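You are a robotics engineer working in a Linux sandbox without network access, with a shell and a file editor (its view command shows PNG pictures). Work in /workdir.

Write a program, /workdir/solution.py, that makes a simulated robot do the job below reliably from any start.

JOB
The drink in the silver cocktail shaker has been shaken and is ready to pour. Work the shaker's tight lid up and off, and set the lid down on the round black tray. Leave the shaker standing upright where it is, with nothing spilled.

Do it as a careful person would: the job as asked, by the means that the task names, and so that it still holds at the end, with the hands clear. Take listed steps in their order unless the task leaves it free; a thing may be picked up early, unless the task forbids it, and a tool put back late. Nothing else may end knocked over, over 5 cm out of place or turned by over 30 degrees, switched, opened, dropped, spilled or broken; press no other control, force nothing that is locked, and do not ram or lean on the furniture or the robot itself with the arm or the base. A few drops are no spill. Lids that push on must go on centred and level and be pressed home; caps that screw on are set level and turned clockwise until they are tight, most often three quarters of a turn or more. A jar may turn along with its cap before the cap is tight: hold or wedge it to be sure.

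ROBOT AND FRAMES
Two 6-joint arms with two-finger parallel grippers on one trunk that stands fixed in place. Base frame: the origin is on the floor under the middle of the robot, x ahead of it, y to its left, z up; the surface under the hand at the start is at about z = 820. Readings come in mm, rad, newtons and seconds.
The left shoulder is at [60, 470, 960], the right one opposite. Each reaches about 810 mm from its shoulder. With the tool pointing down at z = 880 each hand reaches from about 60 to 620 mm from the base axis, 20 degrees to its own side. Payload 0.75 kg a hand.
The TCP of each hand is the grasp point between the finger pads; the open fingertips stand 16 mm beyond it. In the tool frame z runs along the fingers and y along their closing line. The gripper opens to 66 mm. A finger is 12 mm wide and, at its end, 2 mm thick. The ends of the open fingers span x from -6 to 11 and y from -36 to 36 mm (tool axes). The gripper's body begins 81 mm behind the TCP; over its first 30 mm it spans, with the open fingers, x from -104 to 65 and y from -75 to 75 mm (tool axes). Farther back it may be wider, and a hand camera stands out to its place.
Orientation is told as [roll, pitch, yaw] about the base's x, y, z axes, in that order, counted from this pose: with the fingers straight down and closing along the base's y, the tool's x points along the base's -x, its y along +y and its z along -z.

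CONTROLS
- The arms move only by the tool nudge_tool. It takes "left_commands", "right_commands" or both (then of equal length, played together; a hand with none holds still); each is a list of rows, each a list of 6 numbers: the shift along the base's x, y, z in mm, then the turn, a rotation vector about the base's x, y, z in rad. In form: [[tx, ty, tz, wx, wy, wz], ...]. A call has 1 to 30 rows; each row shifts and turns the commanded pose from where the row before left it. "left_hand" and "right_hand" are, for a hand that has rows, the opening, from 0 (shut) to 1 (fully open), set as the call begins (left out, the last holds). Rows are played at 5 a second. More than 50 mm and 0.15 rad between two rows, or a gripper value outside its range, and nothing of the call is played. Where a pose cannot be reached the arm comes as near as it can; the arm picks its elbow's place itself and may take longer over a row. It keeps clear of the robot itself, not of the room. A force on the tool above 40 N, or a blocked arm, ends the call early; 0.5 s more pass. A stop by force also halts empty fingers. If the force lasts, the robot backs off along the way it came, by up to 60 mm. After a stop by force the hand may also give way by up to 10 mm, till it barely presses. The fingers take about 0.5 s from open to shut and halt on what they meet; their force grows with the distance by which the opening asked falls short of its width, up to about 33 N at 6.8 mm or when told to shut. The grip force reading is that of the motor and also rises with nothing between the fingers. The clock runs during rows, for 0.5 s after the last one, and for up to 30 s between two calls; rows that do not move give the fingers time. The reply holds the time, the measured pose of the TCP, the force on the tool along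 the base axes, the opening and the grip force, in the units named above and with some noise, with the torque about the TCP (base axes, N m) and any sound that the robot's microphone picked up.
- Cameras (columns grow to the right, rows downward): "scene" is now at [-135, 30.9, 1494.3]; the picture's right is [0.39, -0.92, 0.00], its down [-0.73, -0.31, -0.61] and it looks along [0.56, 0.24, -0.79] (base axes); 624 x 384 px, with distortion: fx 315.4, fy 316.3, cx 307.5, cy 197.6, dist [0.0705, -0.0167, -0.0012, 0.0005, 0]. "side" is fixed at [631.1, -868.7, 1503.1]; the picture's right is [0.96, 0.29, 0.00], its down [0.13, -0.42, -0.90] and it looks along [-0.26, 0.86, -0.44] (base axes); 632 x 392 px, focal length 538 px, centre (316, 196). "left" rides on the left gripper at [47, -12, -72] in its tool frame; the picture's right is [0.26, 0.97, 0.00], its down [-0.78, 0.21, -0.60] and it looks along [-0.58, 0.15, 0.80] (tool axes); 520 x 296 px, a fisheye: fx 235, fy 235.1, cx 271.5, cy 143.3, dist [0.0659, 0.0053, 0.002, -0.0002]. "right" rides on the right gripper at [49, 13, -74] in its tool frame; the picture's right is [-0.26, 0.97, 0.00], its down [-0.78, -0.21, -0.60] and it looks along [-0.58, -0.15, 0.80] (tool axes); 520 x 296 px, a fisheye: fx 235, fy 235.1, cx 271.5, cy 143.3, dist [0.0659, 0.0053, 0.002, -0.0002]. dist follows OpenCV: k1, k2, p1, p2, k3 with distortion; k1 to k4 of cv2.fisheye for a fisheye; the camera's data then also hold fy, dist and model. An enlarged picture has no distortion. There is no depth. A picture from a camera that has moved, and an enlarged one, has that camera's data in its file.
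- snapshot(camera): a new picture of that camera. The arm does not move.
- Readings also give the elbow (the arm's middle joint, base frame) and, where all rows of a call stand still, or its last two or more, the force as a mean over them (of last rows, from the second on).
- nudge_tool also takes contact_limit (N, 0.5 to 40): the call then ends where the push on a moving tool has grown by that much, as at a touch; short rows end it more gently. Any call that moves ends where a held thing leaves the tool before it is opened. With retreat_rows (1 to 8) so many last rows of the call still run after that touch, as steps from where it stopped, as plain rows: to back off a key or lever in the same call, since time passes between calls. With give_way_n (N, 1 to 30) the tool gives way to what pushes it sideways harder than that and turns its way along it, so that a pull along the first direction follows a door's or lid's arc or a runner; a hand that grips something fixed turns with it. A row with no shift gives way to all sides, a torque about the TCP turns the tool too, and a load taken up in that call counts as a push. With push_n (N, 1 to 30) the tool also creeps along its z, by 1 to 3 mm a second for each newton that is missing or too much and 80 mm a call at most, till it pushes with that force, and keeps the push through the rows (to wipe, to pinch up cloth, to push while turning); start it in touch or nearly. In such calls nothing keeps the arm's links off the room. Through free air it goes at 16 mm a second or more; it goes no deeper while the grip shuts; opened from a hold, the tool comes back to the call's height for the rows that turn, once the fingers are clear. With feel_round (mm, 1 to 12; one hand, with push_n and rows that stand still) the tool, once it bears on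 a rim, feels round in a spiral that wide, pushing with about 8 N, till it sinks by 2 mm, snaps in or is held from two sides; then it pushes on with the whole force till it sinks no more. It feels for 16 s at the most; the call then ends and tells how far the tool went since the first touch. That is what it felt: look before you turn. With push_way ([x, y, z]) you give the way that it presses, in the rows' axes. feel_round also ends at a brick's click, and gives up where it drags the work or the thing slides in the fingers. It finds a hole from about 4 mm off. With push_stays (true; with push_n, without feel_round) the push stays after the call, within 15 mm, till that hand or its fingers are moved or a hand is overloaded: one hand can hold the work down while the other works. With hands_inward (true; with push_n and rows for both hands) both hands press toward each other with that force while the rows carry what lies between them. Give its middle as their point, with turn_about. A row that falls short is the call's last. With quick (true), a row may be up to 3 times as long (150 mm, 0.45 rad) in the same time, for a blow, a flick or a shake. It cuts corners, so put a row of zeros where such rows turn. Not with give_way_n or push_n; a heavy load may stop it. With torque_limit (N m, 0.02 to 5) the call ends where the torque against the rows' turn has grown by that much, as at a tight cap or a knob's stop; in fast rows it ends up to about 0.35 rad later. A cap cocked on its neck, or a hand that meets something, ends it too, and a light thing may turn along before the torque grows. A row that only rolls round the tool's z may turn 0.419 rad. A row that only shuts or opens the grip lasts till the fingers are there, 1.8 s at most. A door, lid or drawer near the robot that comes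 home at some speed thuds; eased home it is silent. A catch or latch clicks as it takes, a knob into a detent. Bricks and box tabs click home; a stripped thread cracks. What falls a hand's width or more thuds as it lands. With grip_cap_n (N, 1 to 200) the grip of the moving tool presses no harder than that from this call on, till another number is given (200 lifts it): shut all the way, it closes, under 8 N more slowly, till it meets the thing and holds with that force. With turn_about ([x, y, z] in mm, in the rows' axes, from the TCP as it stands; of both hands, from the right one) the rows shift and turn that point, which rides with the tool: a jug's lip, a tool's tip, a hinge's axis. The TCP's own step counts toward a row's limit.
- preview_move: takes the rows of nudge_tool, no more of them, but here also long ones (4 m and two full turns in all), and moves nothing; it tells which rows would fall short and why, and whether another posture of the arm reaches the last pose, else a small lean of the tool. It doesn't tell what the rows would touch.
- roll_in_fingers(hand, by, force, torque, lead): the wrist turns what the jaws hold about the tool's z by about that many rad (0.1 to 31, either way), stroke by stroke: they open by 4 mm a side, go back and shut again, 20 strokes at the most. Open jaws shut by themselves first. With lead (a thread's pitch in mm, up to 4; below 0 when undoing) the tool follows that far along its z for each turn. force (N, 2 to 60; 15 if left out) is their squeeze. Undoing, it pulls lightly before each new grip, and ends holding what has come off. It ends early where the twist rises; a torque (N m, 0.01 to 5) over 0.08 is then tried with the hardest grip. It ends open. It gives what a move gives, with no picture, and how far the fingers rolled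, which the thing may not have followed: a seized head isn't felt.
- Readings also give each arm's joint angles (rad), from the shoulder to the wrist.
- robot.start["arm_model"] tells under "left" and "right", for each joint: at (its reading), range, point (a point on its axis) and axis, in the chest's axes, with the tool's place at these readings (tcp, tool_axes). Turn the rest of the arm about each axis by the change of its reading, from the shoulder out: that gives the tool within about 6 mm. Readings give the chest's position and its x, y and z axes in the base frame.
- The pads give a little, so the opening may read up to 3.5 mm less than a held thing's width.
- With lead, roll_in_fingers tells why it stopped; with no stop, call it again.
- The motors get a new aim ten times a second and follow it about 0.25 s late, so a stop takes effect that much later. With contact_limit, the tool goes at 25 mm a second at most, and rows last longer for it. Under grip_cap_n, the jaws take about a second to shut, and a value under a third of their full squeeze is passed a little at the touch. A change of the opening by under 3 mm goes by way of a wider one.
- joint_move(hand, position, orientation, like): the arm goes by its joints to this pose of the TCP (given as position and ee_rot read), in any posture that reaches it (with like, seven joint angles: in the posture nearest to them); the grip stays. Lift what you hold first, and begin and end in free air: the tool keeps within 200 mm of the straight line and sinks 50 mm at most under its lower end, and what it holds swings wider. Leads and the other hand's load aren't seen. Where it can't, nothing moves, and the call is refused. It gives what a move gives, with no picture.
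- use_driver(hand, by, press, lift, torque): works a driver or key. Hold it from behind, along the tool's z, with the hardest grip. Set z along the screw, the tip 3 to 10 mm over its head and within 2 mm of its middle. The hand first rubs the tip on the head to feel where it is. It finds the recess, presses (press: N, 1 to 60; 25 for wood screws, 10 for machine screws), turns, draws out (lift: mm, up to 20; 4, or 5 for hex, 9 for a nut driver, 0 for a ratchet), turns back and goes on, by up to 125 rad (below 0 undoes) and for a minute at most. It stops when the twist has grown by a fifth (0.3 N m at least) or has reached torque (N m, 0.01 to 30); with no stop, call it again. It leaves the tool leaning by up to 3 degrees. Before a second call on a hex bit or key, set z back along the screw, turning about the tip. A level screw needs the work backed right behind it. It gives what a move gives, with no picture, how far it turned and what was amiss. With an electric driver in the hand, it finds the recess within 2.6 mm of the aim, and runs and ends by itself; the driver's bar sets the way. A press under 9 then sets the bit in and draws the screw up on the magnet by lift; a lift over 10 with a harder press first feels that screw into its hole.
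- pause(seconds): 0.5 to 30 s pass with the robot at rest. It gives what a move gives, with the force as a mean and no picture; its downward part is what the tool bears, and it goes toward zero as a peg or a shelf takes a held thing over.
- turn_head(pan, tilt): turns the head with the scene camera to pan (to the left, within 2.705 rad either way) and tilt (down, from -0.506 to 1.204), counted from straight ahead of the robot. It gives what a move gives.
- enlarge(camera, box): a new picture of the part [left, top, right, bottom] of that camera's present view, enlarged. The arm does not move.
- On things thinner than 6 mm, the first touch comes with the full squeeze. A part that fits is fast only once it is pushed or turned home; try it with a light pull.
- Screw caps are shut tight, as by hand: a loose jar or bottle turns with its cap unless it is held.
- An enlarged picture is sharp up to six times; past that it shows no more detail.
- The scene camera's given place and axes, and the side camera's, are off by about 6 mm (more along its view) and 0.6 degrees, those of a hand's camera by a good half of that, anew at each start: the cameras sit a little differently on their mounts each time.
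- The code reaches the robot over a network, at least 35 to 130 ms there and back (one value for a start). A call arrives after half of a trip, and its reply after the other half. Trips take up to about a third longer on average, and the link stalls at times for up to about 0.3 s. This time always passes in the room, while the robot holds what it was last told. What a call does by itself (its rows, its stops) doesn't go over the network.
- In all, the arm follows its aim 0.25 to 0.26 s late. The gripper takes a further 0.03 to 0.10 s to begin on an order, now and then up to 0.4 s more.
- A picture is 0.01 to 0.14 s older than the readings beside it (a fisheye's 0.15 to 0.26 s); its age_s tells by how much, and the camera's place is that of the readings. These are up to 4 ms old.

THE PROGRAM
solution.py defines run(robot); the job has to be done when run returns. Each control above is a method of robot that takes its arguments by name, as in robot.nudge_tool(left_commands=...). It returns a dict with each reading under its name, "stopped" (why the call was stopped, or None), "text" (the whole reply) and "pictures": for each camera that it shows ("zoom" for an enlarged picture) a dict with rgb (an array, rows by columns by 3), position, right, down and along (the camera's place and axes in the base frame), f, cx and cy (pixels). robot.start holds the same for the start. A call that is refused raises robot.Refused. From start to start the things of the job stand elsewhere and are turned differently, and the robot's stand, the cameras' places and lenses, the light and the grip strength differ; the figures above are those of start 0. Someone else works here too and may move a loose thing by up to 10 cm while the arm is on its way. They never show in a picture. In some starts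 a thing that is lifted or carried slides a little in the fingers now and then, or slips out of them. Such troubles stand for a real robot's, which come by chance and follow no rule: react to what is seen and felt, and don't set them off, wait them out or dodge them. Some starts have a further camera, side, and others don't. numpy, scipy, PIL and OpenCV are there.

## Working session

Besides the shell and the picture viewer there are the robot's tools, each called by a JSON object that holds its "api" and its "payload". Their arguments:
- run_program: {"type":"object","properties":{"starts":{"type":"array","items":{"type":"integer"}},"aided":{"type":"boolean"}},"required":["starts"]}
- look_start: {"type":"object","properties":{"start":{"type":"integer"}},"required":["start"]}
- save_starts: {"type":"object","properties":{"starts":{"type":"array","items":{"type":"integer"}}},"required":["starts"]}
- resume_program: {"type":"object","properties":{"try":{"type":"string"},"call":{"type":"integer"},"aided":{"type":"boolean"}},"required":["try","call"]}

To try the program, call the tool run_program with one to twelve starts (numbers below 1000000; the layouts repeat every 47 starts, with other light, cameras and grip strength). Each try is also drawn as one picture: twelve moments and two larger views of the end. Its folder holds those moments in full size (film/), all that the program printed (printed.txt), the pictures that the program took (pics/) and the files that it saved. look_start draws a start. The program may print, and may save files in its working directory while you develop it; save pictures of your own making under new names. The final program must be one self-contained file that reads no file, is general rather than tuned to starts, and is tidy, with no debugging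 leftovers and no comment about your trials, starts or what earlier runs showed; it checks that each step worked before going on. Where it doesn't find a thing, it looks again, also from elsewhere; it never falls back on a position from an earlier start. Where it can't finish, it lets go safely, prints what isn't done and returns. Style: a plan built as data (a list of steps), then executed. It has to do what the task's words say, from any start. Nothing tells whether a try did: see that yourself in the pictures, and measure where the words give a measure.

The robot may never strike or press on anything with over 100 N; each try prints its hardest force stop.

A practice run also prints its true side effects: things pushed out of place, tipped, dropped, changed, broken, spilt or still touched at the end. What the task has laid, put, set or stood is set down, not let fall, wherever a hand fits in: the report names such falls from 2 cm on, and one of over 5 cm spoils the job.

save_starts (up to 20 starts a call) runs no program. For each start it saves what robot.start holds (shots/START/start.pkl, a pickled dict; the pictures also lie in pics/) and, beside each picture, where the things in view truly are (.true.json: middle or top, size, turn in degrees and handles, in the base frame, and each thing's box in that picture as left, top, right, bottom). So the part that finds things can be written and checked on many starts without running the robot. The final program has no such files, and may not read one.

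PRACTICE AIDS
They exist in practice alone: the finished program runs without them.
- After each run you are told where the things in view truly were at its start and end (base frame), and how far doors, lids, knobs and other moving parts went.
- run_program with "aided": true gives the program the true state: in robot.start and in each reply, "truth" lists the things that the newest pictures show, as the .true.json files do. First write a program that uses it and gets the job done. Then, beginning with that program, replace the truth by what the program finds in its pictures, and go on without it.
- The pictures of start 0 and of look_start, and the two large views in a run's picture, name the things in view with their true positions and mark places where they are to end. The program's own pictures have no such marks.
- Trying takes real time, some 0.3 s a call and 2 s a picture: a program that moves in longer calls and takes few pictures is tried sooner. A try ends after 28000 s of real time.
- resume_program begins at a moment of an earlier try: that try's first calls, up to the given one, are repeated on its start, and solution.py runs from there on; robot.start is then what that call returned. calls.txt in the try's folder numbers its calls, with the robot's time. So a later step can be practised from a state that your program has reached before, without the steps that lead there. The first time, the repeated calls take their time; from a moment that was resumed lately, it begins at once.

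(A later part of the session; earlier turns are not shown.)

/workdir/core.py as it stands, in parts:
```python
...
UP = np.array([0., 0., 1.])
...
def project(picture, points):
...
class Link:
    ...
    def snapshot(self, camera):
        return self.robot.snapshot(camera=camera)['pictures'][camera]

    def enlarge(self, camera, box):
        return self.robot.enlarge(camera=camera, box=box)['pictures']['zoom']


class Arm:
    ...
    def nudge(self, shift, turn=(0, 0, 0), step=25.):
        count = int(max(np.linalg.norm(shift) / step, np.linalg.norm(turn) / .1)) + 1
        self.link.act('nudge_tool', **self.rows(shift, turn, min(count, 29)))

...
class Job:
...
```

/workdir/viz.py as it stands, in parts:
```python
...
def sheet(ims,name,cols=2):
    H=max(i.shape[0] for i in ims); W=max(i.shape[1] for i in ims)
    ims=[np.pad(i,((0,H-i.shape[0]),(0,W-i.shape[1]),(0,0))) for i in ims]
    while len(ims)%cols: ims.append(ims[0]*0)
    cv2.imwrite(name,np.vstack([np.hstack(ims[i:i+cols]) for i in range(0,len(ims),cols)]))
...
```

```bash
cd /workdir; cat runs/011_start9/log.txt | cut -c1-200
```

```text
===== survey
[1] joint_move t=2.2
    l c[ 390.  470. 1160.] p[ 392.9  469.2 1152.5] F[ 9.1 -2.4  8. ] w66.1 g0.1 q[ 0. 57. -0.]
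    T shaker[512.0, -126.0, 903.0] y106.0 t0 er lid[512.0, -126.0, 1005.0] y106.0 t0
[2] joint_move t=4.0
    r c[ 390. -470. 1160.] p[ 392.9 -468.9 1152.1] F[9.5 1.5 8. ] w66.1 g0.1 q[ 0. 57.  0.]
[3] turn_head t=5.1
[4] snapshot t=None scene
>> search 80 [([510, -125], 0.25), ([555, -130], 0.13), ([450, -35], 0.11)]
[5] enlarge t=None scene
>> fit 0.253 [ 517.6 -123.3  894.7] d [ 7.6  1.7 -5.3] tilt [ 0.2 -0.5]
>> search 20 [([535, 280], 0.47), ([490, 280], 0.15), ([555, 730], 0.11)]
===== come_near
[6] joint_move t=11.9
    l c[ 425.6   20.5 1104.7] p[ 424.7   23.  1096.2] F[-10.    9.9   1.1] w66.1 g0.2 q[ 58.  11. -61.]
[7] joint_move t=14.0
    r c[ 381.9 -225.5  994.7] p[ 383.  -227.1  993.7] F[0.4 0.  7.2] w66.1 g0.1 q[  1. -13.  -1.]
[8] enlarge t=None scene
>> fit 0.248 [ 517.9 -123.5  894.3] d [ 0.6 -0.8 -0.4] tilt [ 0.2 -0.6]
===== hold_shaker
[9] joint_move t=16.9
    r c[ 413.8 -201.3  894.7] p[ 410.2 -205.1  890.1] F[-6.1 -6.3  6.2] w66.1 g0.0 q[  0. -35.   0.]
[10] enlarge t=None right
>> look right [ 5.6  2.6 -6.4] 0.31
>> fit 0.161 [ 495.3 -102.6  901.9] d [-22.1  20.    7.2] tilt [-3.9  3.9]
[11] nudge_tool t=20.7
    r c[ 25.6  49.3 -23.7] p[ 434.7 -154.9  864.4] F[-6.9 -6.4  7. ] w66.1 g0.1 q[  7. -38. -10.]
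[12] nudge_tool t=21.7
    r c[ 1.1 -0.9  2. ] p[ 435.  -154.7  864.6] F[-7.5 -6.   1.3] w66.1 g0.0 q[  7. -38. -10.]
[13] nudge_tool t=22.7
    r c[ 0.8 -1.1  1.8] p[ 435.5 -155.6  864.1] F[-6.2 -3.3 -1.3] w66.1 g0.0 q[  6. -38. -10.]
[14] nudge_tool t=23.7
    r c[ 0.3 -0.2  2.3] p[ 436.  -156.7  863.3] F[-2.5 -0.5 -4.2] w66.1 g0.0 q[  6. -38. -10.]
[15] enlarge t=None right
>> look right [ 5.6  2.6 -6.4] 0.31
>> fit 0.178 [ 494.  -103.1  907.6] d [-1.3 -0.4  5.6] tilt [-4.5  3.7]
[16] nudge_tool t=27.1
    r c[23.2 18.7 -5.5] p[ 460.6 -137.9  865.6] F[-7.6 -7.1  5.1] w66.1 g0.1 q[  6. -37. -10.]
[17] nudge_tool t=28.1
    r c[-1.4 -0.1 -7.8] p[ 460.  -138.6  857.8] F[-5.3 -5.8  6.7] w66.1 g0.1 q[  7. -38. -10.]
[18] nudge_tool t=29.1
    r c[-0.8  0.6  0. ] p[ 460.1 -138.4  857.4] F[-4.  -5.8  7.3] w66.1 g0.2 q[  7. -38. -10.]
[19] nudge_tool t=30.1
    r c[-0.9  0.4  0.4] p[ 459.9 -138.   857.4] F[-1.8 -3.5  5.3] w66.1 g0.0 q[  7. -38. -10.]
[20] enlarge t=None right
>> look right [ 5.6  2.6 -6.4] 0.31
>> fit 0.159 [ 495.2 -104.4  906.6] d [ 1.2 -1.3 -0.9] tilt [-4.8  3.4]
[21] enlarge t=None scene
>> fit 0.19 [ 519.2 -123.2  893.3] d [ 1.9 -0.6 -1.4] tilt [ 0.2 -0.7]
[22] nudge_tool t=35.2
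    r c[10.1  6.6 -1.5] p[ 467.9 -130.5  857.1] F[-9.2 -7.2  4.4] w66.1 g0.0 q[  7. -37. -10.]
[23] nudge_tool t=36.1
    r c[ 2.1 -0.9 -1.2] p[ 470.2 -130.8  856.3] F[-9.2 -5.9  5.8] w66.1 g0.1 q[  6. -37. -10.]
[24] nudge_tool t=37.6
    r c[10.6  8.2 -0. ] p[ 481.6 -124.   855.6] F[-8.7 -8.1  4.7] w66.1 g0.1 q[  8. -35. -11.]
[25] nudge_tool t=38.7
    r c[-0.8  1.4  0.7] p[ 481.5 -123.2  855.6] F[-8.5 -7.4  4.2] w66.1 g0.1 q[  8. -35. -11.]
[26] nudge_tool t=39.6
    r c[-0.7  0.6  0.7] p[ 481.4 -123.1  855.4] F[-5.5 -5.3  2.5] w66.1 g0.1 q[  8. -35. -11.]
[27] nudge_tool t=40.8
    r c[6.4 6.2 1.1] p[ 487.  -116.8  857.4] F[-9.  -9.9  5.6] w66.1 g0.1 q[  8. -34. -11.]
    T shaker[512.0, -124.0, 903.0] y108.0 t0 er lid[512.0, -124.0, 1005.0] y108.0 t0
[28] nudge_tool t=42.0
    r c[ 5.4  3.7 -0.7] p[ 491.8 -111.9  856.8] F[-9.2 -8.5  5.6] w66.1 g0.0 q[  7. -32. -10.]
    T shaker[512.0, -123.0, 903.0] y110.0 t0 er lid[512.0, -123.0, 1005.0] y110.0 t0
[29] nudge_tool t=43.0
    r c[ 0.6 -1.2 -0.1] p[ 492.  -111.8  856.6] F[-9.8 -6.2  4.6] w66.1 g0.1 q[  7. -32. -10.]
[30] nudge_tool t=44.0
    r c[ 0.4 -1.3  0.1] p[ 492.7 -112.2  856.7] F[-7.2 -4.3  3.9] w66.1 g0.1 q[  6. -32. -10.]
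[31] enlarge t=None right
>> look right [ 5.6  2.6 -6.4] 0.31
[32] nudge_tool t=46.7
    r c[0. 0. 0.] p[ 493.  -112.2  856.6] F[-3.8 -3.3  2.8] w63.4 g33.4 q[  6. -32. -10.]
    T shaker[512.0, -122.0, 903.0] y110.0 t0 er lid[512.0, -122.0, 1005.0] y110.0 t0
===== grip_lid
[33] joint_move t=50.2
    l c[ 447.2  -13.2 1044.7] p[ 446.8  -10.5 1035.6] F[-7.6 11.   2.8] w66.1 g0.2 q[-79.  -8.  76.]
[34] enlarge t=None left
>> look left [ 4.8 -0.8 -5.5] 0.34
>> fit 0.188 [559.9 -95.5 994.9] d [42.6 27.1  5.2] tilt [-0.2  1.4]
[35] nudge_tool t=54.0
    l c[ 71.5 -27.7  -3.7] p[ 516.   -38.9 1030.5] F[-11.4   9.6   5.1] w66.1 g0.1 q[-103.   -9.  102.]
[36] nudge_tool t=55.0
    l c[2.3 0.7 1.4] p[ 518.8  -38.7 1032.1] F[-11.4   9.7   5.4] w66.1 g0.0 q[-106.   -9.  104.]
[37] enlarge t=None left
>> look left [ 4.3 -0.5 -4.9] 0.34
>> fit 0.129 [ 557.6 -105.9 1000.7] d [ -2.3 -10.3   5.8] tilt [-0.1  1.7]
[38] nudge_tool t=58.4
    l c[ 16.6 -35.3   2.1] p[ 539.2  -73.  1032.6] F[-15.7  12.8   1.3] w66.1 g0.1 q[-141.  -12.  140.]
[39] nudge_tool t=59.4
    l c[-3.8 -1.   1.6] p[ 536.   -75.4 1031.7] F[-6.4  6.7  0.9] w66.1 g0.1 q[-143.  -12.  142.]
[40] nudge_tool t=60.4
    l c[-0.6  1.4  2.5] p[ 535.8  -75.4 1031.4] F[ 6.9 -4.8  0.6] w66.1 g0.0 q[-143.  -12.  142.]
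[41] nudge_tool t=61.4
    l c[-0.4  1.4  2.8] p[ 535.4  -75.2 1030. ] F[ 8.9 -6.1 -1.3] w66.1 g0.1 q[-143.  -12.  142.]
[42] enlarge t=None left
>> look left [ 4.3 -0.5 -4.9] 0.34
>> fit 0.029 [ 554.6 -105.6 1009.9] d [-2.9  0.3  9.2] tilt [-0.1  1.4]
[43] nudge_tool t=65.0
    l c[  8.7 -14.9  11.9] p[ 542.8  -87.2 1050.8] F[-19.7  15.8  -1.4] w66.1 g0.0 q[-151.  -15.  150.]
[44] nudge_tool t=66.3
    l c[ 1.3 -2.9 -8.9] p[ 543.1  -89.3 1043.3] F[-10.4   9.    1.8] w66.1 g0.0 q[-150.  -15.  149.]
[45] nudge_tool t=67.6
    l c[ 7.1 -9.4 -3.2] p[ 549.7 -100.2 1041.9] F[-21.3  18.1  -1.3] w66.1 g0.1 q[-157.  -18.  157.]
[46] nudge_tool t=68.6
    l c[ 0.5  1.5 -1.8] p[ 548.9 -100.6 1041.7] F[-1.5  0.2  4.7] w66.1 g0.0 q[-157.  -18.  156.]
[47] nudge_tool t=69.8
    l c[ 1.3  1.9 -1.6] p[ 549.9  -99.6 1041.2] F[ 2.6 -2.3  4.8] w66.1 g0.0 q[-156.  -18.  155.]
[48] nudge_tool t=70.8
    l c[ 0.3  0.9 -1.1] p[ 550.1  -99.5 1040.8] F[ 6.8 -6.1  6.8] w66.1 g0.1 q[-155.  -18.  155.]
[49] enlarge t=None left
>> look left [ 4.3 -0.5 -4.9] 0.34
[50] nudge_tool t=73.3
    l c[0. 0. 0.] p[ 545.2 -104.1 1042.4] F[ 8.6 -8.8  6.7] w32.4 g32.6 q[-154.  -17.  155.]
    T shaker[516.0, -121.0, 904.0] y110.0 t3 er lid[521.0, -118.0, 1006.0] y110.0 t3
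[51] enlarge t=None left
>> look left [ 4.3 -0.5 -4.9] 0.34
===== work_lid_off
[52] nudge_tool t=74.8
    r c[  0.   0. -10.] p[ 495.9 -111.2  857. ] F[-7.1 -6.4 12.8] w63.3 g33.1 q[  6. -34. -10.]
    T shaker[517.0, -120.0, 904.0] y110.0 t2 er lid[521.0, -118.0, 1006.0] y110.0 t2
[53] nudge_tool t=76.0
    l c[0. 0. 6.] p[ 545.5 -103.7 1042.3] F[-4.8  0.9  0.6] w32.2 g32.3 q[-156.  -17.  157.]
    r c[ 0.   0.  -1.5] p[ 496.2 -110.9  856.9] F[-8.2 -5.7 12.9] w63.3 g32.9 q[  6. -34. -10.]
    T shaker[517.0, -120.0, 904.0] y110.0 t3 er lid[521.0, -117.0, 1006.0] y110.0 t3
[54] nudge_tool t=77.2
    l c[0. 0. 6.] p[ 544.9 -103.6 1042.7] F[-16.7  12.6  -3.6] w32.2 g32.0 q[-157.  -19.  158.]
    r c[ 0.   0.  -1.5] p[ 496.2 -110.5  856.9] F[-4.4 -4.2 12.1] w63.3 g32.5 q[  6. -34. -10.]
    T shaker[517.0, -119.0, 904.0] y110.0 t3 er lid[521.0, -116.0, 1006.0] y110.0 t2
[55] nudge_tool t=78.4
    l c[0. 0. 6.] p[ 544.4 -103.5 1042.8] F[-22.3  17.7  -6.1] w32.2 g32.3 q[-158.  -20.  160.]
    r c[ 0.   0.  -1.5] p[ 496.4 -110.   856.8] F[-5.5 -3.6 14.3] w63.3 g32.4 q[  6. -35. -10.]
    T shaker[517.0, -119.0, 904.0] y111.0 t2 er lid[521.0, -116.0, 1006.0] y109.0 t2
[56] nudge_tool t=79.6 HEARD pop
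    l c[0. 0. 6.] p[ 544.6 -104.  1043.1] F[-25.2  21.9  -8.9] w32.2 g32.1 q[-160.  -22.  161.]
    r c[ 0.   0.  -1.5] p[ 496.6 -109.6  856.9] F[-6.4 -3.3 14.1] w63.3 g32.9 q[  6. -35. -10.]
    T shaker[518.0, -118.0, 904.0] y111.0 t2 er lid[521.0, -115.0, 1006.0] y109.0 t2
[57] nudge_tool t=82.2 STOP=stopped in row 6 (left hand): the held thing left the tool; the commanded pose is now the measured one
    l c[ 0.   0.  50.9] p[ 554.8 -102.1 1094.4] F[11.1 -9.9  2.9] w0.1 g22.4 q[-167.  -35.  168.]
    T shaker[516.0, -120.0, 903.0] y111.0 t0 er lid[541.0, 28.0, 851.0] y-89.0 t167
    # stopped in row 6 (left hand): the held thing left the tool; the commanded pose is now the measured one
===== SETBACK in work_lid_off a move was stopped: stopped in row 6 (left hand): the held thing left the tool; the commanded pose is now the measured one
```

View /workdir/runs/011_start9/film.png

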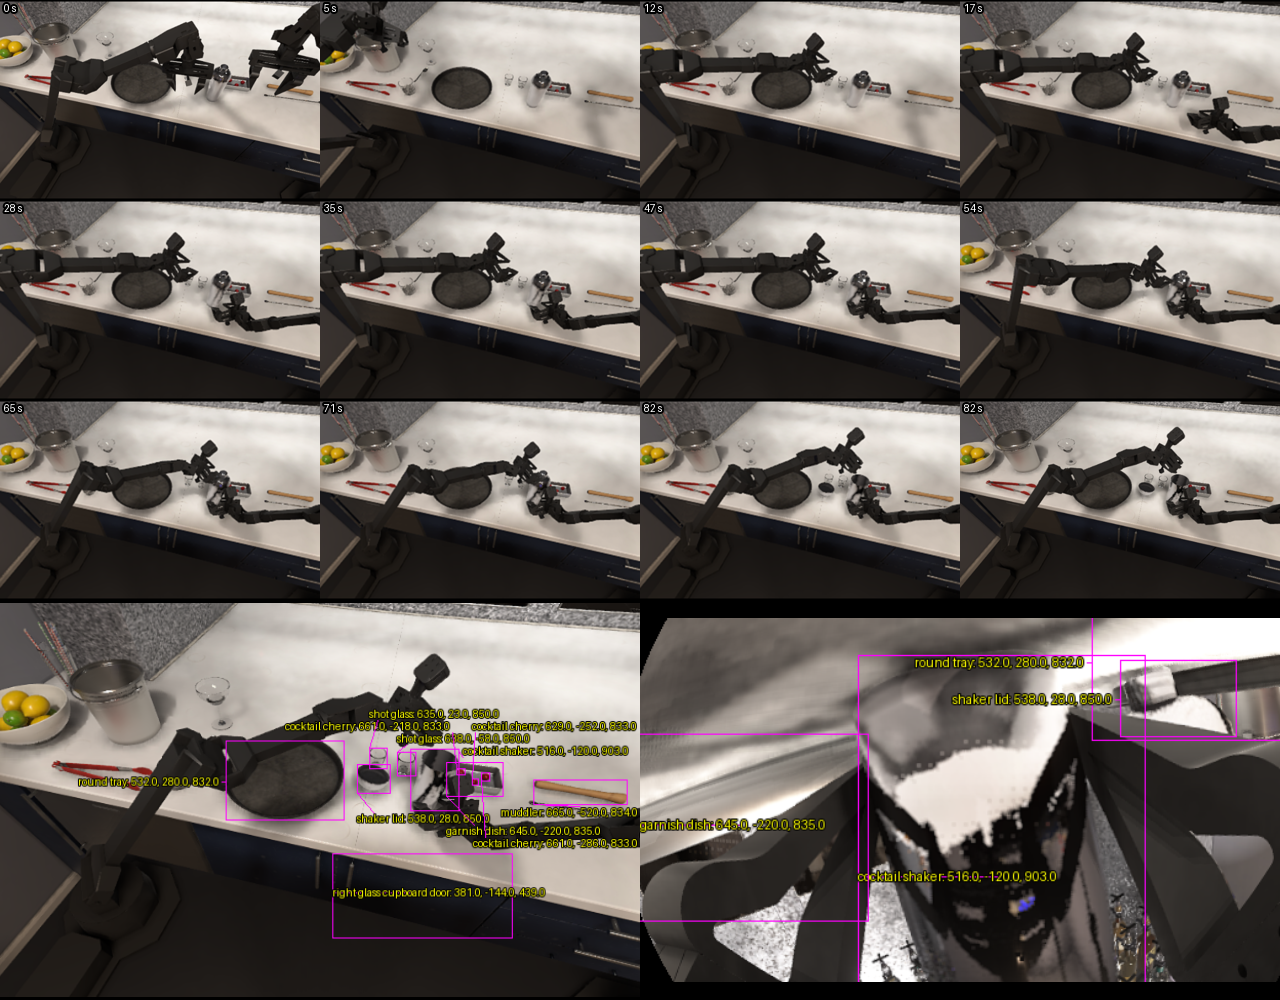

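```bash
cd /workdir && cat > looks.py <<'EOF'
import sys,pickle,cv2,glob,numpy as np
from viz import sheet
hand=sys.argv[1]; ims=[]
for d in sys.argv[2:]:
    L=pickle.load(open(d+'/log.pkl','rb'))
    for l in L['looks']:
        if l['hand']!=hand: continue
        f=glob.glob(f"{d}/fit{l['n']:03d}_*.jpg")
        if f: im=cv2.imread(sorted(f)[-1])
        else: im=np.ascontiguousarray(l['pic']['rgb'][...,::-1]); cv2.putText(im,f"{l['n']} w{l['w']}",(5,18),0,.55,(0,255,255),2)
        cv2.putText(im,d.split('_')[-1],(5,40),0,.55,(0,255,255),2); ims.append(cv2.resize(im,(400,400),interpolation=cv2.INTER_AREA))
sheet(ims,'pics/f.png',5)
EOF
python looks.py left runs/011_start9 runs/011_start0 runs/011_start4; for s in 0 4; do sed -n '/grip_lid/,$p' runs/011_start$s/log.txt | cut -c1-150 | grep -v '^\[.*nudge_tool t=[0-9.]*$'; done
```

```text
===== grip_lid
[27] joint_move t=42.6
    l c[ 285.8  103.  1049.3] p[ 284.1  103.6 1048.6] F[-0.1 -0.3  6.2] w65.9 g0.1 q[-1. 23.  1.]
[28] enlarge t=None left
>> look left [-6.6 -0.4  7.2] 0.38
>> fit 0.189 [364.8   0.  995.2] d [10.9  7.8  0.9] tilt [1.8 0.7]
    l c[ 44.6 -43.9 -11.1] p[ 327.7   61.8 1029.5] F[-8.3  8.8 -1.3] w65.9 g0.1 q[ 8. 22. -7.]
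    l c[ 1.  -2.1  8. ] p[ 329.4   58.9 1038. ] F[-7.5  9.4 -3.7] w65.9 g0.1 q[ 7. 23. -7.]
    T shaker[361.0, -3.0, 903.0] y92.0 t0 er lid[361.0, -3.0, 1005.0] y92.0 t0
[31] enlarge t=None left
>> look left [-6.6 -0.4  7.2] 0.38
>> fit 0.183 [365.1   3.4 999.2] d [0.2 3.4 4. ] tilt [2.1 0.3]
    l c[ 16.6 -23.2  -0.4] p[ 345.4   35.7 1037.9] F[-7.6 11.2 -3.8] w65.9 g0.2 q[ 7. 24. -6.]
[33] enlarge t=None left
>> look left [-6.6 -0.4  7.2] 0.38
>> fit 0.151 [365.8   3.2 999.4] d [ 0.7 -0.3  0.2] tilt [1.5 1.1]
    l c[ 11.6 -16.7  -2.6] p[ 359.    20.6 1033.8] F[-6.  12.  -1.5] w65.9 g0.2 q[ 5. 24. -4.]
    T shaker[361.0, -3.0, 903.0] y92.0 t0 er lid[362.0, -3.0, 1005.0] y92.0 t0
    l c[-2.  -1.6  1.5] p[ 358.2   18.3 1036.2] F[-6.5 11.4 -3.3] w65.9 g0.1 q[ 4. 24. -3.]
    l c[  7.1 -12.4  -2.9] p[ 363.3    5.5 1033.5] F[-7.9 11.8 -4. ] w65.9 g0.0 q[ 6. 24. -4.]
    l c[ 2.   0.4 -0.2] p[ 364.3    4.6 1033.3] F[-8.7 10.8 -3.6] w65.9 g0.1 q[ 6. 24. -5.]
    l c[1.  1.3 0. ] p[ 366.1    5.4 1033.5] F[-7.5  8.  -1.1] w65.9 g0.0 q[ 6. 24. -6.]
[39] enlarge t=None left
>> look left [-6.6 -0.4  7.2] 0.38
    l c[0. 0. 0.] p[ 366.7    5.6 1033.7] F[-5.3  5.2  1. ] w32.8 g32.4 q[ 7. 24. -7.]
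    T shaker[362.0, -3.0, 903.0] y92.0 t0 er lid[362.0, -3.0, 1005.0] y92.0 t0
[41] enlarge t=None left
>> look left [-6.6 -0.4  7.2] 0.38
===== work_lid_off
    r c[  0.   0. -10.] p[364.   -5.3 856.2] F[-6.4 -9.4 12.7] w62.9 g30.3 q[ -4. -35.   6.]
    l c[0. 0. 6.] p[ 366.4    6.5 1033.9] F[-7.3 10.9 -6. ] w32.8 g33.6 q[ 7. 25. -6.]
    r c[ 0.   0.  -1.5] p[364.1  -4.8 856. ] F[-6.  -9.  12.9] w62.6 g30.3 q[ -4. -36.   6.]
    T shaker[362.0, -2.0, 903.0] y92.0 t0 er lid[362.0, -2.0, 1005.0] y92.0 t0
    l c[0. 0. 6.] p[ 366.1    7.5 1033.9] F[-7.4 12.  -9.4] w32.8 g33.1 q[ 7. 27. -6.]
    r c[ 0.   0.  -1.5] p[364.3  -3.8 856.1] F[-6.9 -8.4 13. ] w62.6 g29.5 q[ -4. -36.   6.]
    T shaker[362.0, -1.0, 903.0] y92.0 t0 er lid[362.0, 0.0, 1005.0] y92.0 t0
[45] nudge_tool t=67.3 HEARD pop
    l c[0. 0. 6.] p[ 367.4    6.1 1040.4] F[-4.7  8.5 -7.6] w32.8 g33.7 q[ 7. 28. -6.]
    r c[ 0.   0.  -1.5] p[364.8  -3.5 855.7] F[ -6.6 -10.9  15.2] w62.2 g29.0 q[ -4. -36.   6.]
    T shaker[362.0, -1.0, 903.0] y92.0 t0 er lid[363.0, -2.0, 1011.0] y92.0 t1
    l c[ 0.   0.  44.8] p[ 369.8    2.9 1074.8] F[ 0.3 -0.9 -8.4] w32.8 g32.8 q[ 5. 36. -4.]
    T shaker[362.0, -1.0, 903.0] y92.0 t0 er lid[367.0, -4.0, 1046.0] y93.0 t0
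[47] enlarge t=None left
>> look left [-6.6 -0.4  7.2] 0.38
===== carry_lid
[48] snapshot t=None scene
>> search 20 [([445, 280], 0.41), ([535, 250], 0.11), ([435, 375], 0.11)]
[49] joint_move t=70.9
    l c[ 401.2  118.7 1082.8] p[ 402.2  114.4 1063.7] F[ 10.3 -11.7   2.9] w32.5 g33.1 q[ 0. 30. -1.]
    T shaker[362.0, -1.0, 903.0] y93.0 t0 er lid[401.0, 107.0, 1036.0] y104.0 t2
[50] joint_move t=73.3
    l c[445. 280. 938.] p[444.6 279.4 936.8] F[ 1.1 -1.8  4.1] w32.4 g32.6 q[  80.   23. -100.]
    T shaker[363.0, -1.0, 903.0] y93.0 t0 er lid[438.0, 269.0, 906.0] y101.0 t1
[51] enlarge t=None left
    T shaker[363.0, -1.0, 903.0] y93.0 t0 er lid[438.0, 270.0, 906.0] y102.0 t1
>> look left [-6.6 -0.4  7.2] 0.38
[52] snapshot t=None scene
>> search 20 [([445, 280], 0.43), ([435, 380], 0.1), ([415, 245], 0.08)]
===== set_lid_down
    l c[ 0.  0. -7.] p[444.6 279.2 930.2] F[ 2.1 -0.3  4.9] w32.4 g32.9 q[  84.   23. -104.]
    T shaker[363.0, -1.0, 903.0] y93.0 t0 er lid[437.0, 269.0, 900.0] y101.0 t1
    l c[ 0.  0. -7.] p[443.8 279.2 922.7] F[1.3 1.1 3.9] w32.4 g33.1 q[  87.   23. -108.]
    T shaker[363.0, -1.0, 903.0] y93.0 t0 er lid[436.0, 268.0, 892.0] y101.0 t1
    l c[ 0.  0. -7.] p[444.2 279.1 916.5] F[1.5 0.6 4.5] w32.4 g33.1 q[  91.   23. -111.]
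    T shaker[363.0, -1.0, 903.0] y93.0 t0 er lid[436.0, 268.0, 886.0] y101.0 t1
    l c[ 0.  0. -7.] p[444.3 279.5 908.6] F[ 0.9 -1.5  4.2] w32.4 g33.4 q[  94.   23. -116.]
    T shaker[363.0, 0.0, 903.0] y93.0 t0 er lid[436.0, 268.0, 878.0] y101.0 t1
    l c[ 0.  0. -7.] p[445.4 279.8 902.2] F[ 1.2 -1.4  4.8] w32.4 g32.5 q[  98.   23. -119.]
    T shaker[363.0, 0.0, 903.0] y93.0 t0 er lid[437.0, 268.0, 872.0] y101.0 t1
    l c[ 0.  0. -7.] p[444.9 279.9 894.3] F[ 1.9 -1.8  5.8] w32.4 g32.8 q[ 101.   23. -123.]
    T shaker[363.0, 0.0, 903.0] y93.0 t0 er lid[436.0, 268.0, 864.0] y101.0 t1
    l c[ 0.  0. -7.] p[444.2 280.1 887.7] F[ 1.1 -1.8  4.5] w32.4 g33.2 q[ 104.   23. -127.]
    T shaker[363.0, 0.0, 903.0] y93.0 t0 er lid[436.0, 268.0, 858.0] y101.0 t1
    l c[ 0.  0. -7.] p[445.  280.  882.3] F[ 1.1 -1.9  6.3] w32.4 g33.1 q[ 108.   24. -130.]
    T shaker[363.0, 0.0, 903.0] y93.0 t0 er lid[436.0, 268.0, 852.0] y101.0 t0
    l c[ 0.  0. -7.] p[446.8 279.1 882.1] F[-3.8  0.6 12.8] w32.4 g33.1 q[ 111.   25. -133.]
    T shaker[363.0, 0.0, 903.0] y93.0 t0 er lid[438.0, 266.0, 852.0] y101.0 t0
    l c[ 0.  0. -7.] p[449.2 278.3 881.7] F[-7.1  1.2 20.4] w32.4 g33.4 q[ 114.   25. -136.]
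    T shaker[363.0, 0.0, 903.0] y93.0 t0 er lid[440.0, 265.0, 852.0] y101.0 t0
    l c[ 0.   0.  13.4] p[445.8 278.9 881.9] F[ 2.7 -1.9  2.3] w32.4 g32.6 q[ 109.   25. -131.]
    T shaker[363.0, 0.0, 903.0] y93.0 t0 er lid[437.0, 266.0, 852.0] y101.0 t0
    l c[0. 0. 0.] p[444.1 280.5 878.8] F[ 1.6 -1.   1.8] w65.9 g0.0 q[ 109.   24. -131.]
    l c[-26.5  27.5  67.3] p[418.  307.4 938.3] F[11.6 -4.8 -5.3] w65.9 g0.1 q[ 76.  26. -99.]
===== release_shaker
    r c[ 0.   0.  14.5] p[364.8  -3.2 855.5] F[ 5.2  9.9 -0.9] w62.2 g28.6 q[ -4. -35.   6.]
    T shaker[362.0, -1.0, 903.0] y93.0 t0 er lid[437.0, 266.0, 852.0] y101.0 t0
    r c[0. 0. 0.] p[362.7  -5.  852.3] F[ 2.3  5.6 -2. ] w65.8 g0.1 q[ -4. -34.   7.]
    r c[ -6.2 -10.3   0. ] p[357.1 -14.5 847.6] F[ 6.9 12.7 -5.4] w65.8 g0.0 q[ -5. -36.   7.]
    T shaker[362.0, -1.0, 903.0] y92.0 t0 er lid[437.0, 266.0, 852.0] y101.0 t0
    r c[-10.  -16.2   4.7] p[345.8 -32.6 846.9] F[  7.   11.1 -11.2] w65.8 g0.0 q[ -5. -38.   7.]
    r c[-36.3 -59.9  40. ] p[311.2 -89.9 892.5] F[  4.7  11.  -12.2] w65.8 g0.1 q[ -5. -39.   7.]
===== check
[71] joint_move t=101.9
    l c[ 390.  470. 1160.] p[ 392.8  468.6 1147.3] F[ 1.8 -0.7 -7.2] w65.9 g0.1 q[ 1. 57. -1.]
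[72] joint_move t=104.6
    r c[ 390. -470. 1160.] p[ 393.5 -469.5 1146.4] F[ 3.2  1.5 -9.2] w65.8 g0.1 q[-0. 56. -0.]
[73] snapshot t=None scene
[74] enlarge t=None scene
>> fit 0.342 [356.   -6.2 903.2] d [2.  1.5 3.9] tilt [-0.1  0. ]
>> search 25 [([430, 260], 0.33), ([395, 170], 0.13), ([420, 415], 0.12)]
[75] enlarge t=None scene
>> fit 0.264 [425.4 258.7 857.6] d [-4.6 -1.3  7.6] tilt [-0.5  0.3]
===== grip_lid
[29] joint_move t=42.9
    l c[ 303.6  142.  1043.3] p[ 302.1  142.5 1043.4] F[ 0.7 -1.6  7. ] w65.9 g0.1 q[ 0. 30. -0.]
[30] enlarge t=None left
>> look left [ 4.5  0.5 -3.1] 0.32
>> fit 0.218 [402.3  41.  983.2] d [21.1  3.3 -5.1] tilt [3.9 1. ]
    l c[ 60.7 -45.1 -15.9] p[ 360.8  100.1 1018.9] F[-10.3   9.1  -3.1] w65.9 g0.1 q[10. 29. -9.]
    l c[ 2.  -2.7  8.6] p[ 364.1   96.2 1028.6] F[-9.5 10.1 -5.3] w65.9 g0.1 q[10. 31. -9.]
    l c[-1.3  1.2 -1.1] p[ 364.2   96.2 1028.6] F[-0.8  1.5  3.3] w65.9 g0.0 q[10. 31. -9.]
    l c[-1.4  1.2 -1.1] p[ 364.2   96.3 1028.3] F[ 4.2 -2.7  5. ] w65.9 g0.1 q[10. 31. -9.]
[35] enlarge t=None left
>> look left [ 4.5  0.5 -3.1] 0.32
>> fit 0.152 [399.1  39.9 991.9] d [-3.2 -1.1  8.7] tilt [3.9 2.4]
    l c[ 14.8 -24.3   2.3] p[ 375.6   76.3 1026. ] F[-10.   10.8  -2.1] w65.9 g0.1 q[ 12.  30. -10.]
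    l c[ 3.4 -4.3  4.6] p[ 380.4   70.  1032.6] F[-9.2 12.3 -5.1] w65.9 g0.1 q[ 12.  31. -10.]
    l c[-1.4  2.  -2. ] p[ 380.3   69.8 1032.6] F[ 1.2 -1.2  4.3] w65.9 g0.0 q[ 12.  31. -10.]
    l c[-1.3  2.2 -2. ] p[ 378.8   71.3 1028.2] F[ 5.1 -5.5  5.7] w65.9 g0.0 q[ 13.  30. -11.]
[40] enlarge t=None left
>> look left [ 4.5  0.5 -3.1] 0.34
>> fit 0.144 [397.9  40.1 992.6] d [-1.2  0.2  0.7] tilt [4.1 1.1]
    l c[ 10.9 -16.1   1.3] p[ 389.2   58.5 1029.8] F[-10.1  12.9  -5.5] w65.9 g0.1 q[10. 32. -8.]
    T shaker[393.0, 37.0, 903.0] y-95.0 t0 er lid[393.0, 37.0, 1005.0] y-95.0 t0
    l c[ 0.5 -3.3 -0.3] p[ 390.    55.5 1028.9] F[-9.  12.6 -5.7] w65.9 g0.1 q[ 9. 32. -8.]
    l c[  9.7 -13.9  -1.8] p[ 399.5   41.7 1026.1] F[-10.9  13.4  -4.8] w65.9 g0.1 q[ 9. 33. -8.]
[44] enlarge t=None left
>> look left [ 3.7  1.3 -1.7] 0.36
    l c[0. 0. 0.] p[ 398.8   40.6 1026.5] F[-9.8 10.3 -0.5] w31.8 g29.4 q[10. 34. -8.]
[46] enlarge t=None left
>> look left [ 3.7  1.3 -1.7] 0.36
===== work_lid_off
    r c[  0.   0. -10.] p[405.8  21.1 844.6] F[ -8.5 -11.2  11.5] w62.8 g29.2 q[ -4. -26.   5.]
    T shaker[394.0, 37.0, 903.0] y-95.0 t0 er lid[394.0, 37.0, 1005.0] y-95.0 t0
    l c[0. 0. 6.] p[ 399.2   41.4 1026.2] F[-11.5  14.   -6.8] w31.8 g29.7 q[ 9. 34. -8.]
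    r c[ 0.   0.  -1.5] p[406.1  21.4 844.5] F[ -9.  -10.3  12.1] w62.8 g29.3 q[ -4. -26.   5.]
    T shaker[394.0, 38.0, 903.0] y-95.0 t0 er lid[394.0, 38.0, 1005.0] y-95.0 t0
[49] nudge_tool t=68.6 HEARD pop
    l c[0. 0. 6.] p[ 400.1   41.  1030.3] F[-6.6 10.3 -7.2] w31.8 g29.2 q[ 9. 36. -7.]
    r c[ 0.   0.  -1.5] p[406.6  22.3 844.4] F[-5.2 -7.8 12.5] w62.8 g28.9 q[ -4. -27.   5.]
    T shaker[394.0, 38.0, 903.0] y-95.0 t0 er lid[395.0, 37.0, 1009.0] y-95.0 t0
    l c[ 0.   0.  47.9] p[ 401.5   38.  1068. ] F[ -1.2   3.9 -10.1] w31.8 g29.1 q[ 8. 44. -5.]
    T shaker[394.0, 38.0, 903.0] y-95.0 t0 er lid[397.0, 34.0, 1046.0] y-94.0 t1
[51] enlarge t=None left
>> look left [ 3.7  1.3 -1.7] 0.36
===== carry_lid
[52] snapshot t=None scene
>> search 20 [([470, 370], 0.43), ([425, 365], 0.18), ([460, 325], 0.12)]
[53] joint_move t=71.8
    l c[ 425.7  155.5 1076. ] p[ 427.   151.7 1058.4] F[ 11.5 -12.    3.9] w31.7 g28.5 q[ 0. 39. -0.]
    T shaker[395.0, 39.0, 903.0] y-95.0 t0 er lid[422.0, 149.0, 1038.0] y-86.0 t4
[54] joint_move t=73.6
    l c[470.  370.  938.5] p[469.1 368.3 933.7] F[ 6.7 -0.1  2.4] w31.7 g29.1 q[ 55.  24. -75.]
    T shaker[395.0, 39.0, 903.0] y-95.0 t0 er lid[463.0, 372.0, 909.0] y-80.0 t4
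[55] enlarge t=None left
>> look left [ 3.7  1.3 -1.7] 0.36
[56] snapshot t=None scene
>> search 20 [([470, 365], 0.39), ([425, 370], 0.15), ([460, 300], 0.08)]
===== set_lid_down
    l c[ 0.  0. -7.] p[469.5 368.7 930.7] F[2.5 1.3 5.4] w31.7 g29.6 q[ 58.  23. -78.]
    T shaker[395.0, 39.0, 903.0] y-95.0 t0 er lid[463.0, 372.0, 906.0] y-80.0 t4
    l c[ 0.  0. -7.] p[469.1 368.5 923.8] F[ 2.3 -0.5  6.2] w31.7 g29.1 q[ 61.  23. -81.]
    T shaker[395.0, 39.0, 903.0] y-95.0 t0 er lid[462.0, 373.0, 899.0] y-80.0 t4
    l c[ 0.  0. -7.] p[469.3 368.9 916.9] F[3.3 1.  5.8] w31.7 g29.2 q[ 64.  22. -84.]
    T shaker[395.0, 39.0, 903.0] y-95.0 t0 er lid[462.0, 373.0, 892.0] y-80.0 t4
    l c[ 0.  0. -7.] p[469.7 368.6 909.9] F[1.9 0.4 5.6] w31.7 g29.1 q[ 67.  21. -88.]
    T shaker[395.0, 39.0, 903.0] y-95.0 t0 er lid[462.0, 373.0, 884.0] y-80.0 t4
    l c[ 0.  0. -7.] p[469.6 368.5 903. ] F[ 3.4 -1.   5.4] w31.7 g28.9 q[ 71.  21. -92.]
    T shaker[395.0, 39.0, 903.0] y-95.0 t0 er lid[461.0, 373.0, 877.0] y-80.0 t4
    l c[ 0.  0. -7.] p[470.  369.  896.3] F[2.3 0.3 4.9] w31.7 g28.7 q[ 74.  21. -96.]
    T shaker[395.0, 39.0, 903.0] y-95.0 t0 er lid[462.0, 373.0, 870.0] y-80.0 t4
    l c[ 0.  0. -7.] p[469.9 369.  888.8] F[2.  0.1 4.3] w31.7 g29.1 q[  78.   20. -100.]
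    T shaker[395.0, 39.0, 903.0] y-95.0 t0 er lid[461.0, 373.0, 863.0] y-80.0 t4
    l c[ 0.  0. -7.] p[470.4 368.6 881.9] F[1.9 0.9 4.2] w31.7 g28.7 q[  83.   20. -104.]
    T shaker[395.0, 39.0, 903.0] y-95.0 t0 er lid[461.0, 373.0, 856.0] y-80.0 t4
    l c[ 0.  0. -7.] p[472.5 368.8 881.3] F[-0.7  1.   9.7] w31.8 g28.7 q[  87.   20. -108.]
    T shaker[395.0, 39.0, 903.0] y-95.0 t0 er lid[462.0, 373.0, 854.0] y-80.0 t3
    l c[ 0.  0. -7.] p[474.8 369.3 880. ] F[-1.8  1.  15. ] w31.9 g29.2 q[  91.   20. -112.]
    T shaker[395.0, 39.0, 903.0] y-95.0 t0 er lid[463.0, 373.0, 853.0] y-80.0 t1
    l c[ 0.   0.  12.1] p[469.8 370.5 878.7] F[1.5 0.5 1.1] w31.8 g28.8 q[  85.   20. -105.]
    T shaker[395.0, 39.0, 903.0] y-95.0 t0 er lid[459.0, 374.0, 853.0] y-80.0 t0
    l c[0. 0. 0.] p[470.3 371.6 879.8] F[-0.3  3.   3.7] w65.5 g0.0 q[  84.   20. -105.]
    T shaker[395.0, 39.0, 903.0] y-95.0 t0 er lid[451.0, 362.0, 852.0] y-80.0 t0
    l c[-28.6  18.9  71.4] p[440.2 388.1 940.2] F[ 8.3 -2.8 -5.8] w65.8 g0.0 q[ 53.  27. -74.]
    T shaker[395.0, 39.0, 903.0] y-95.0 t0 er lid[449.0, 363.0, 852.0] y-80.0 t0
===== release_shaker
    r c[ 0.  0. 13.] p[406.8  22.  844.7] F[2.8 5.5 0.4] w62.8 g29.4 q[ -4. -26.   5.]
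    T shaker[395.0, 38.0, 903.0] y-95.0 t0 er lid[449.0, 363.0, 852.0] y-80.0 t0
    r c[0. 0. 0.] p[405.5  20.5 841. ] F[ 1.6  3.9 -2. ] w65.9 g0.2 q[ -4. -25.   5.]
    r c[ -6.7 -10.    0. ] p[400.   11.1 838.7] F[ 8.3 12.  -2.3] w65.9 g0.0 q[ -3. -27.   5.]
    r c[-11.2 -15.5   2.3] p[386.9  -6.5 833. ] F[ 6.8 11.8 -7.6] w65.9 g0.1 q[ -4. -29.   5.]
===== SETBACK in release_shaker the right hand did not get to its place
```

View /workdir/pics/f.png

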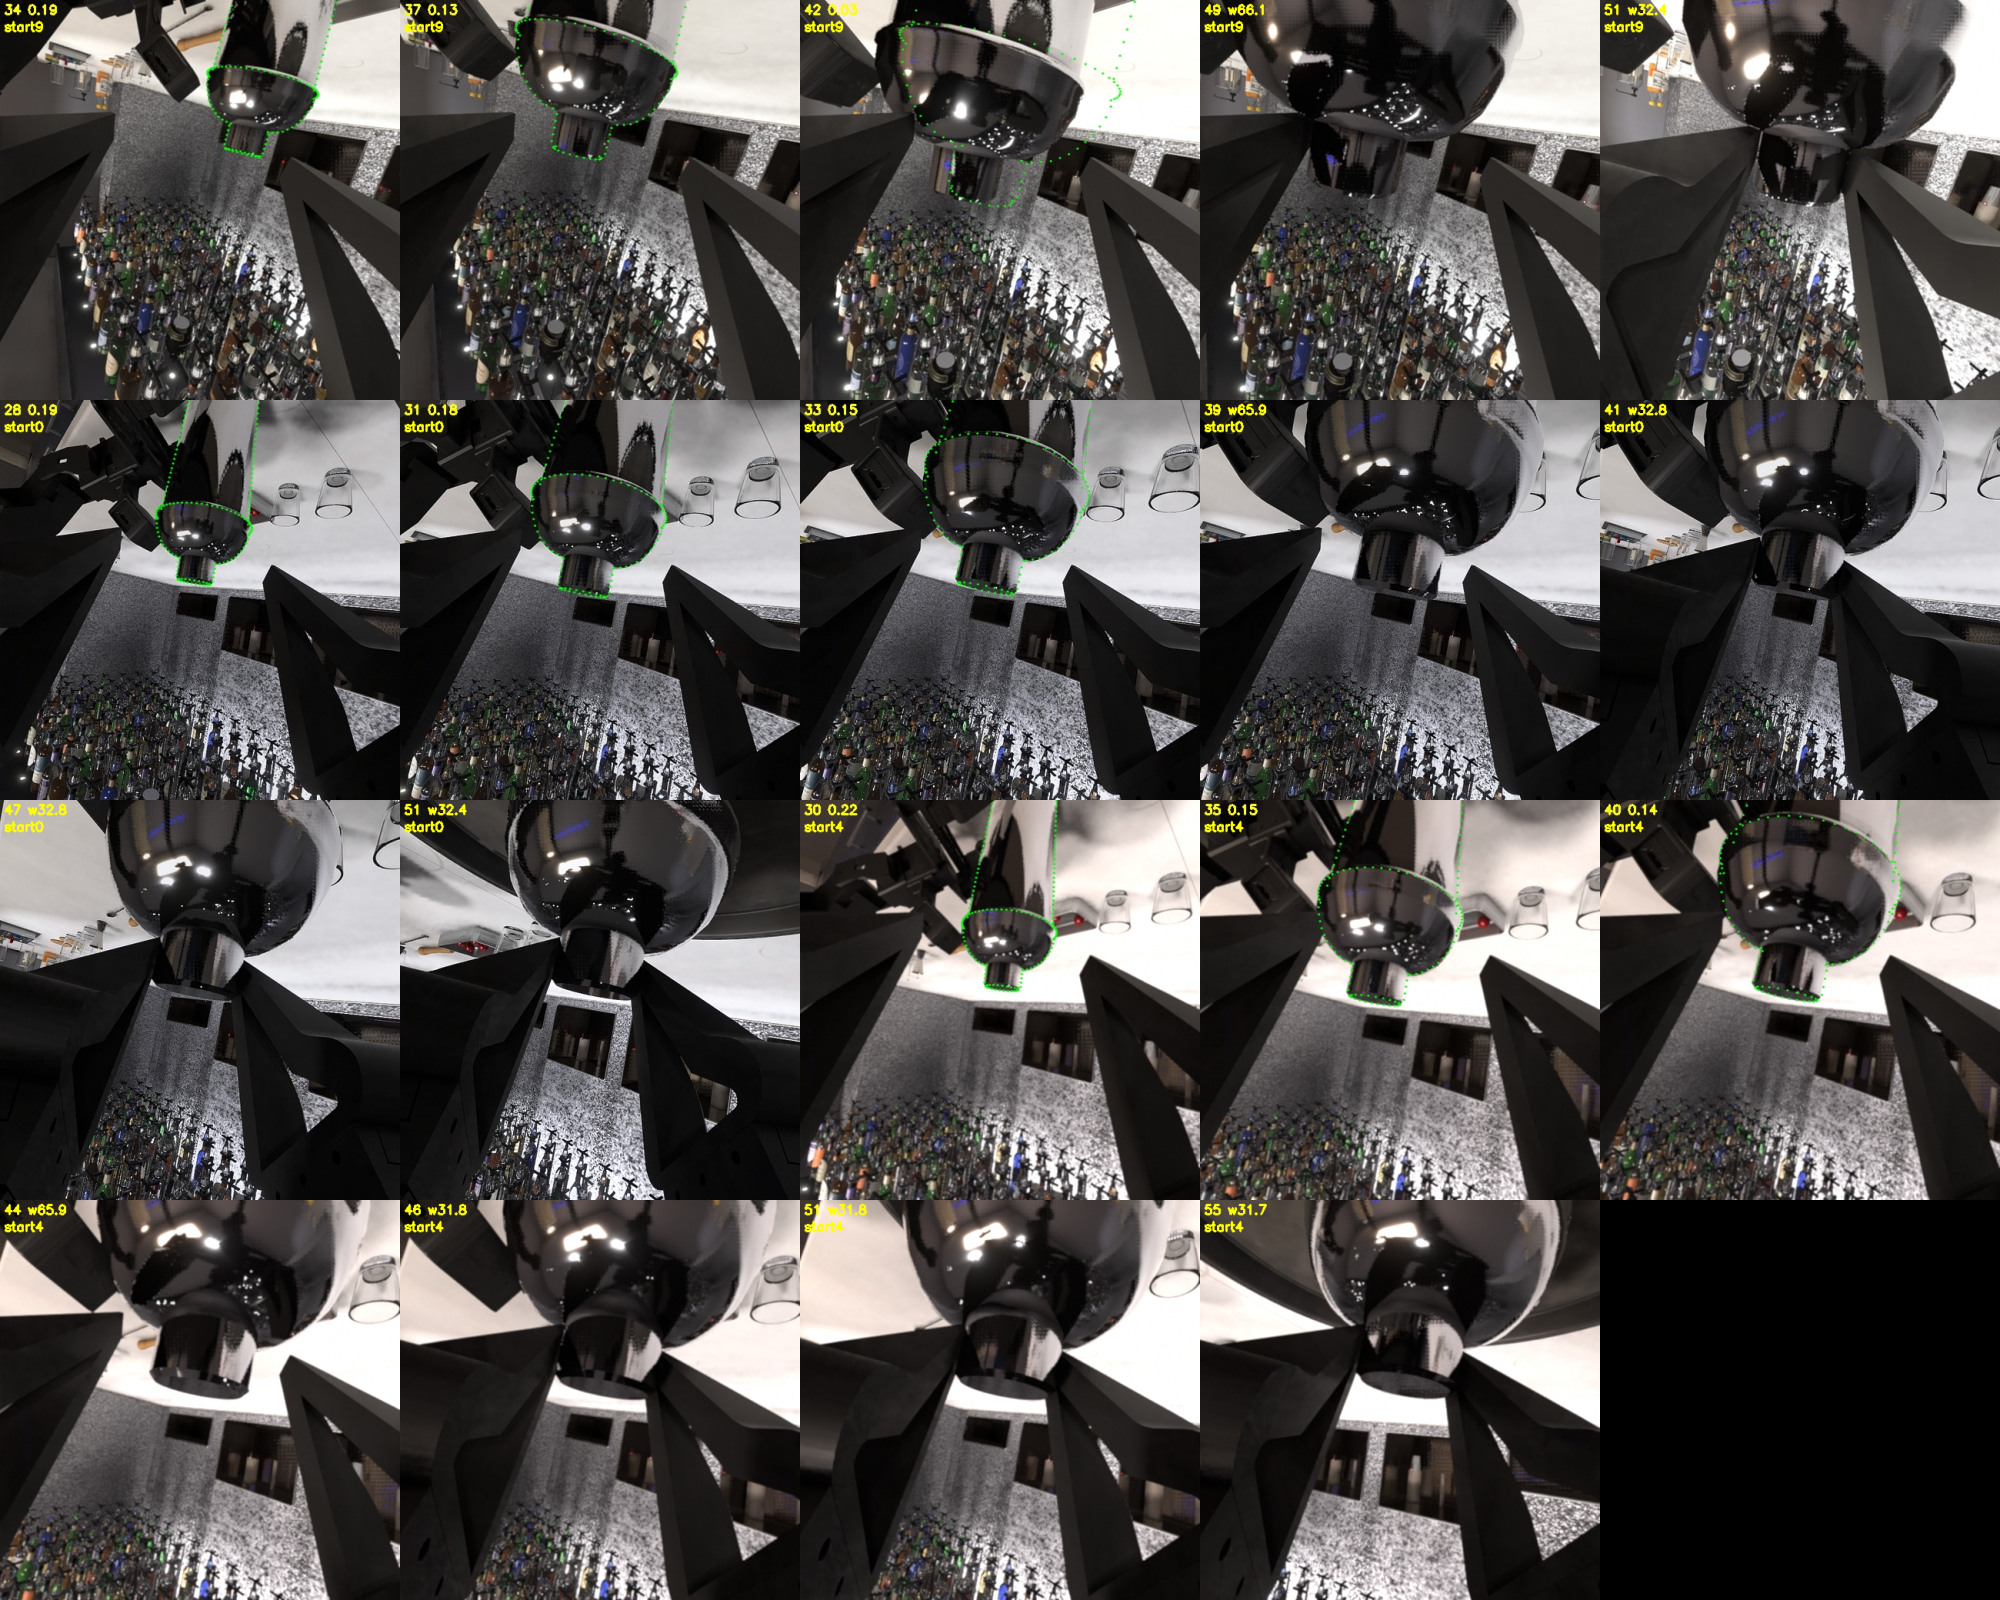

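```bash
cd /workdir && cat > x1.py <<'EOF'

def run(robot):
    j=Job(robot); a=j.left
    j.scene=j.link.snapshot('side'); ims=[]
    u,v=project(j.scene,np.array([520,-115,1030.]))
    try:
      for i in range(11):
        if i%2==0: ims.append(j.link.enlarge('side',[int(u-60),int(v-60),int(u+60),int(v+60)])['rgb'][...,::-1])
        a.nudge(5*UP,step=12)
    except Setback as e: print(e)
    cv2.imwrite('side.png',np.hstack([i[:,i.shape[1]//2-160:i.shape[1]//2+160] for i in ims]))
EOF
cat core.py x1.py dbg.py > solution.py
```

```text
(no output)
```

{"api": "resume_program", "payload": {"try": "011_start9", "call": 56, "aided": true}}

```text
start 9: the program ran to its end; ended at 88 s after 15 calls; force stops 0; side effects: shaker is still touched; picture: runs/012_start9/film.png
truly, at the start (base frame, mm): cocktail shaker middle [512.0, -126.0, 903.0], turned 106.0 degrees; round tray middle [532.0, 278.0, 832.0], turned 176.0 degrees; shaker lid middle [512.0, -126.0, 1005.0], turned 106.0 degrees; shot glass middle [635.0, 23.0, 850.0], turned -90.0 degrees; shot glass middle [635.0, -57.0, 850.0], turned -90.0 degrees
truly, at the end (base frame, mm): cocktail shaker middle [517.0, -120.0, 903.0], turned 111.0 degrees; round tray middle [532.0, 278.0, 832.0], turned 176.0 degrees; cocktail cherry middle [629.0, -184.0, 833.0], turned -40.0 degrees; shot glass middle [635.0, -57.0, 850.0], turned -90.0 degrees; cocktail cherry middle [661.0, -150.0, 833.0], turned -90.0 degrees; garnish dish middle [645.0, -220.0, 835.0], turned -88.0 degrees; cocktail cherry middle [629.0, -252.0, 833.0], turned 60.0 degrees; cocktail cherry middle [661.0, -218.0, 833.0], turned 10.0 degrees; shaker lid middle [564.0, 51.0, 850.0], turned -40.0 degrees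; shot glass middle [635.0, 23.0, 850.0], turned -90.0 degrees; cocktail cherry middle [661.0, -286.0, 833.0], turned 110.0 degrees; right glass cupboard door middle [381.0, -144.0, 439.0], turned to 0.0 degrees (shut 0.0, open 108.0); muddler middle [665.0, -520.0, 834.0], turned -93.0 degrees
truly, parts that move: ice bucket handle turns from 93 (shut) to -93 (open) degrees: 93 at the start, 93 to 93 on the way, 93 at the end; right glass cupboard door turns from 0 (shut) to 108 (open) degrees: 0 at the start, 0 to 0 on the way, 0 at the end
a move was stopped: stopped in row 1 (left hand): the held thing left the tool; the commanded pose is now the measured one
```

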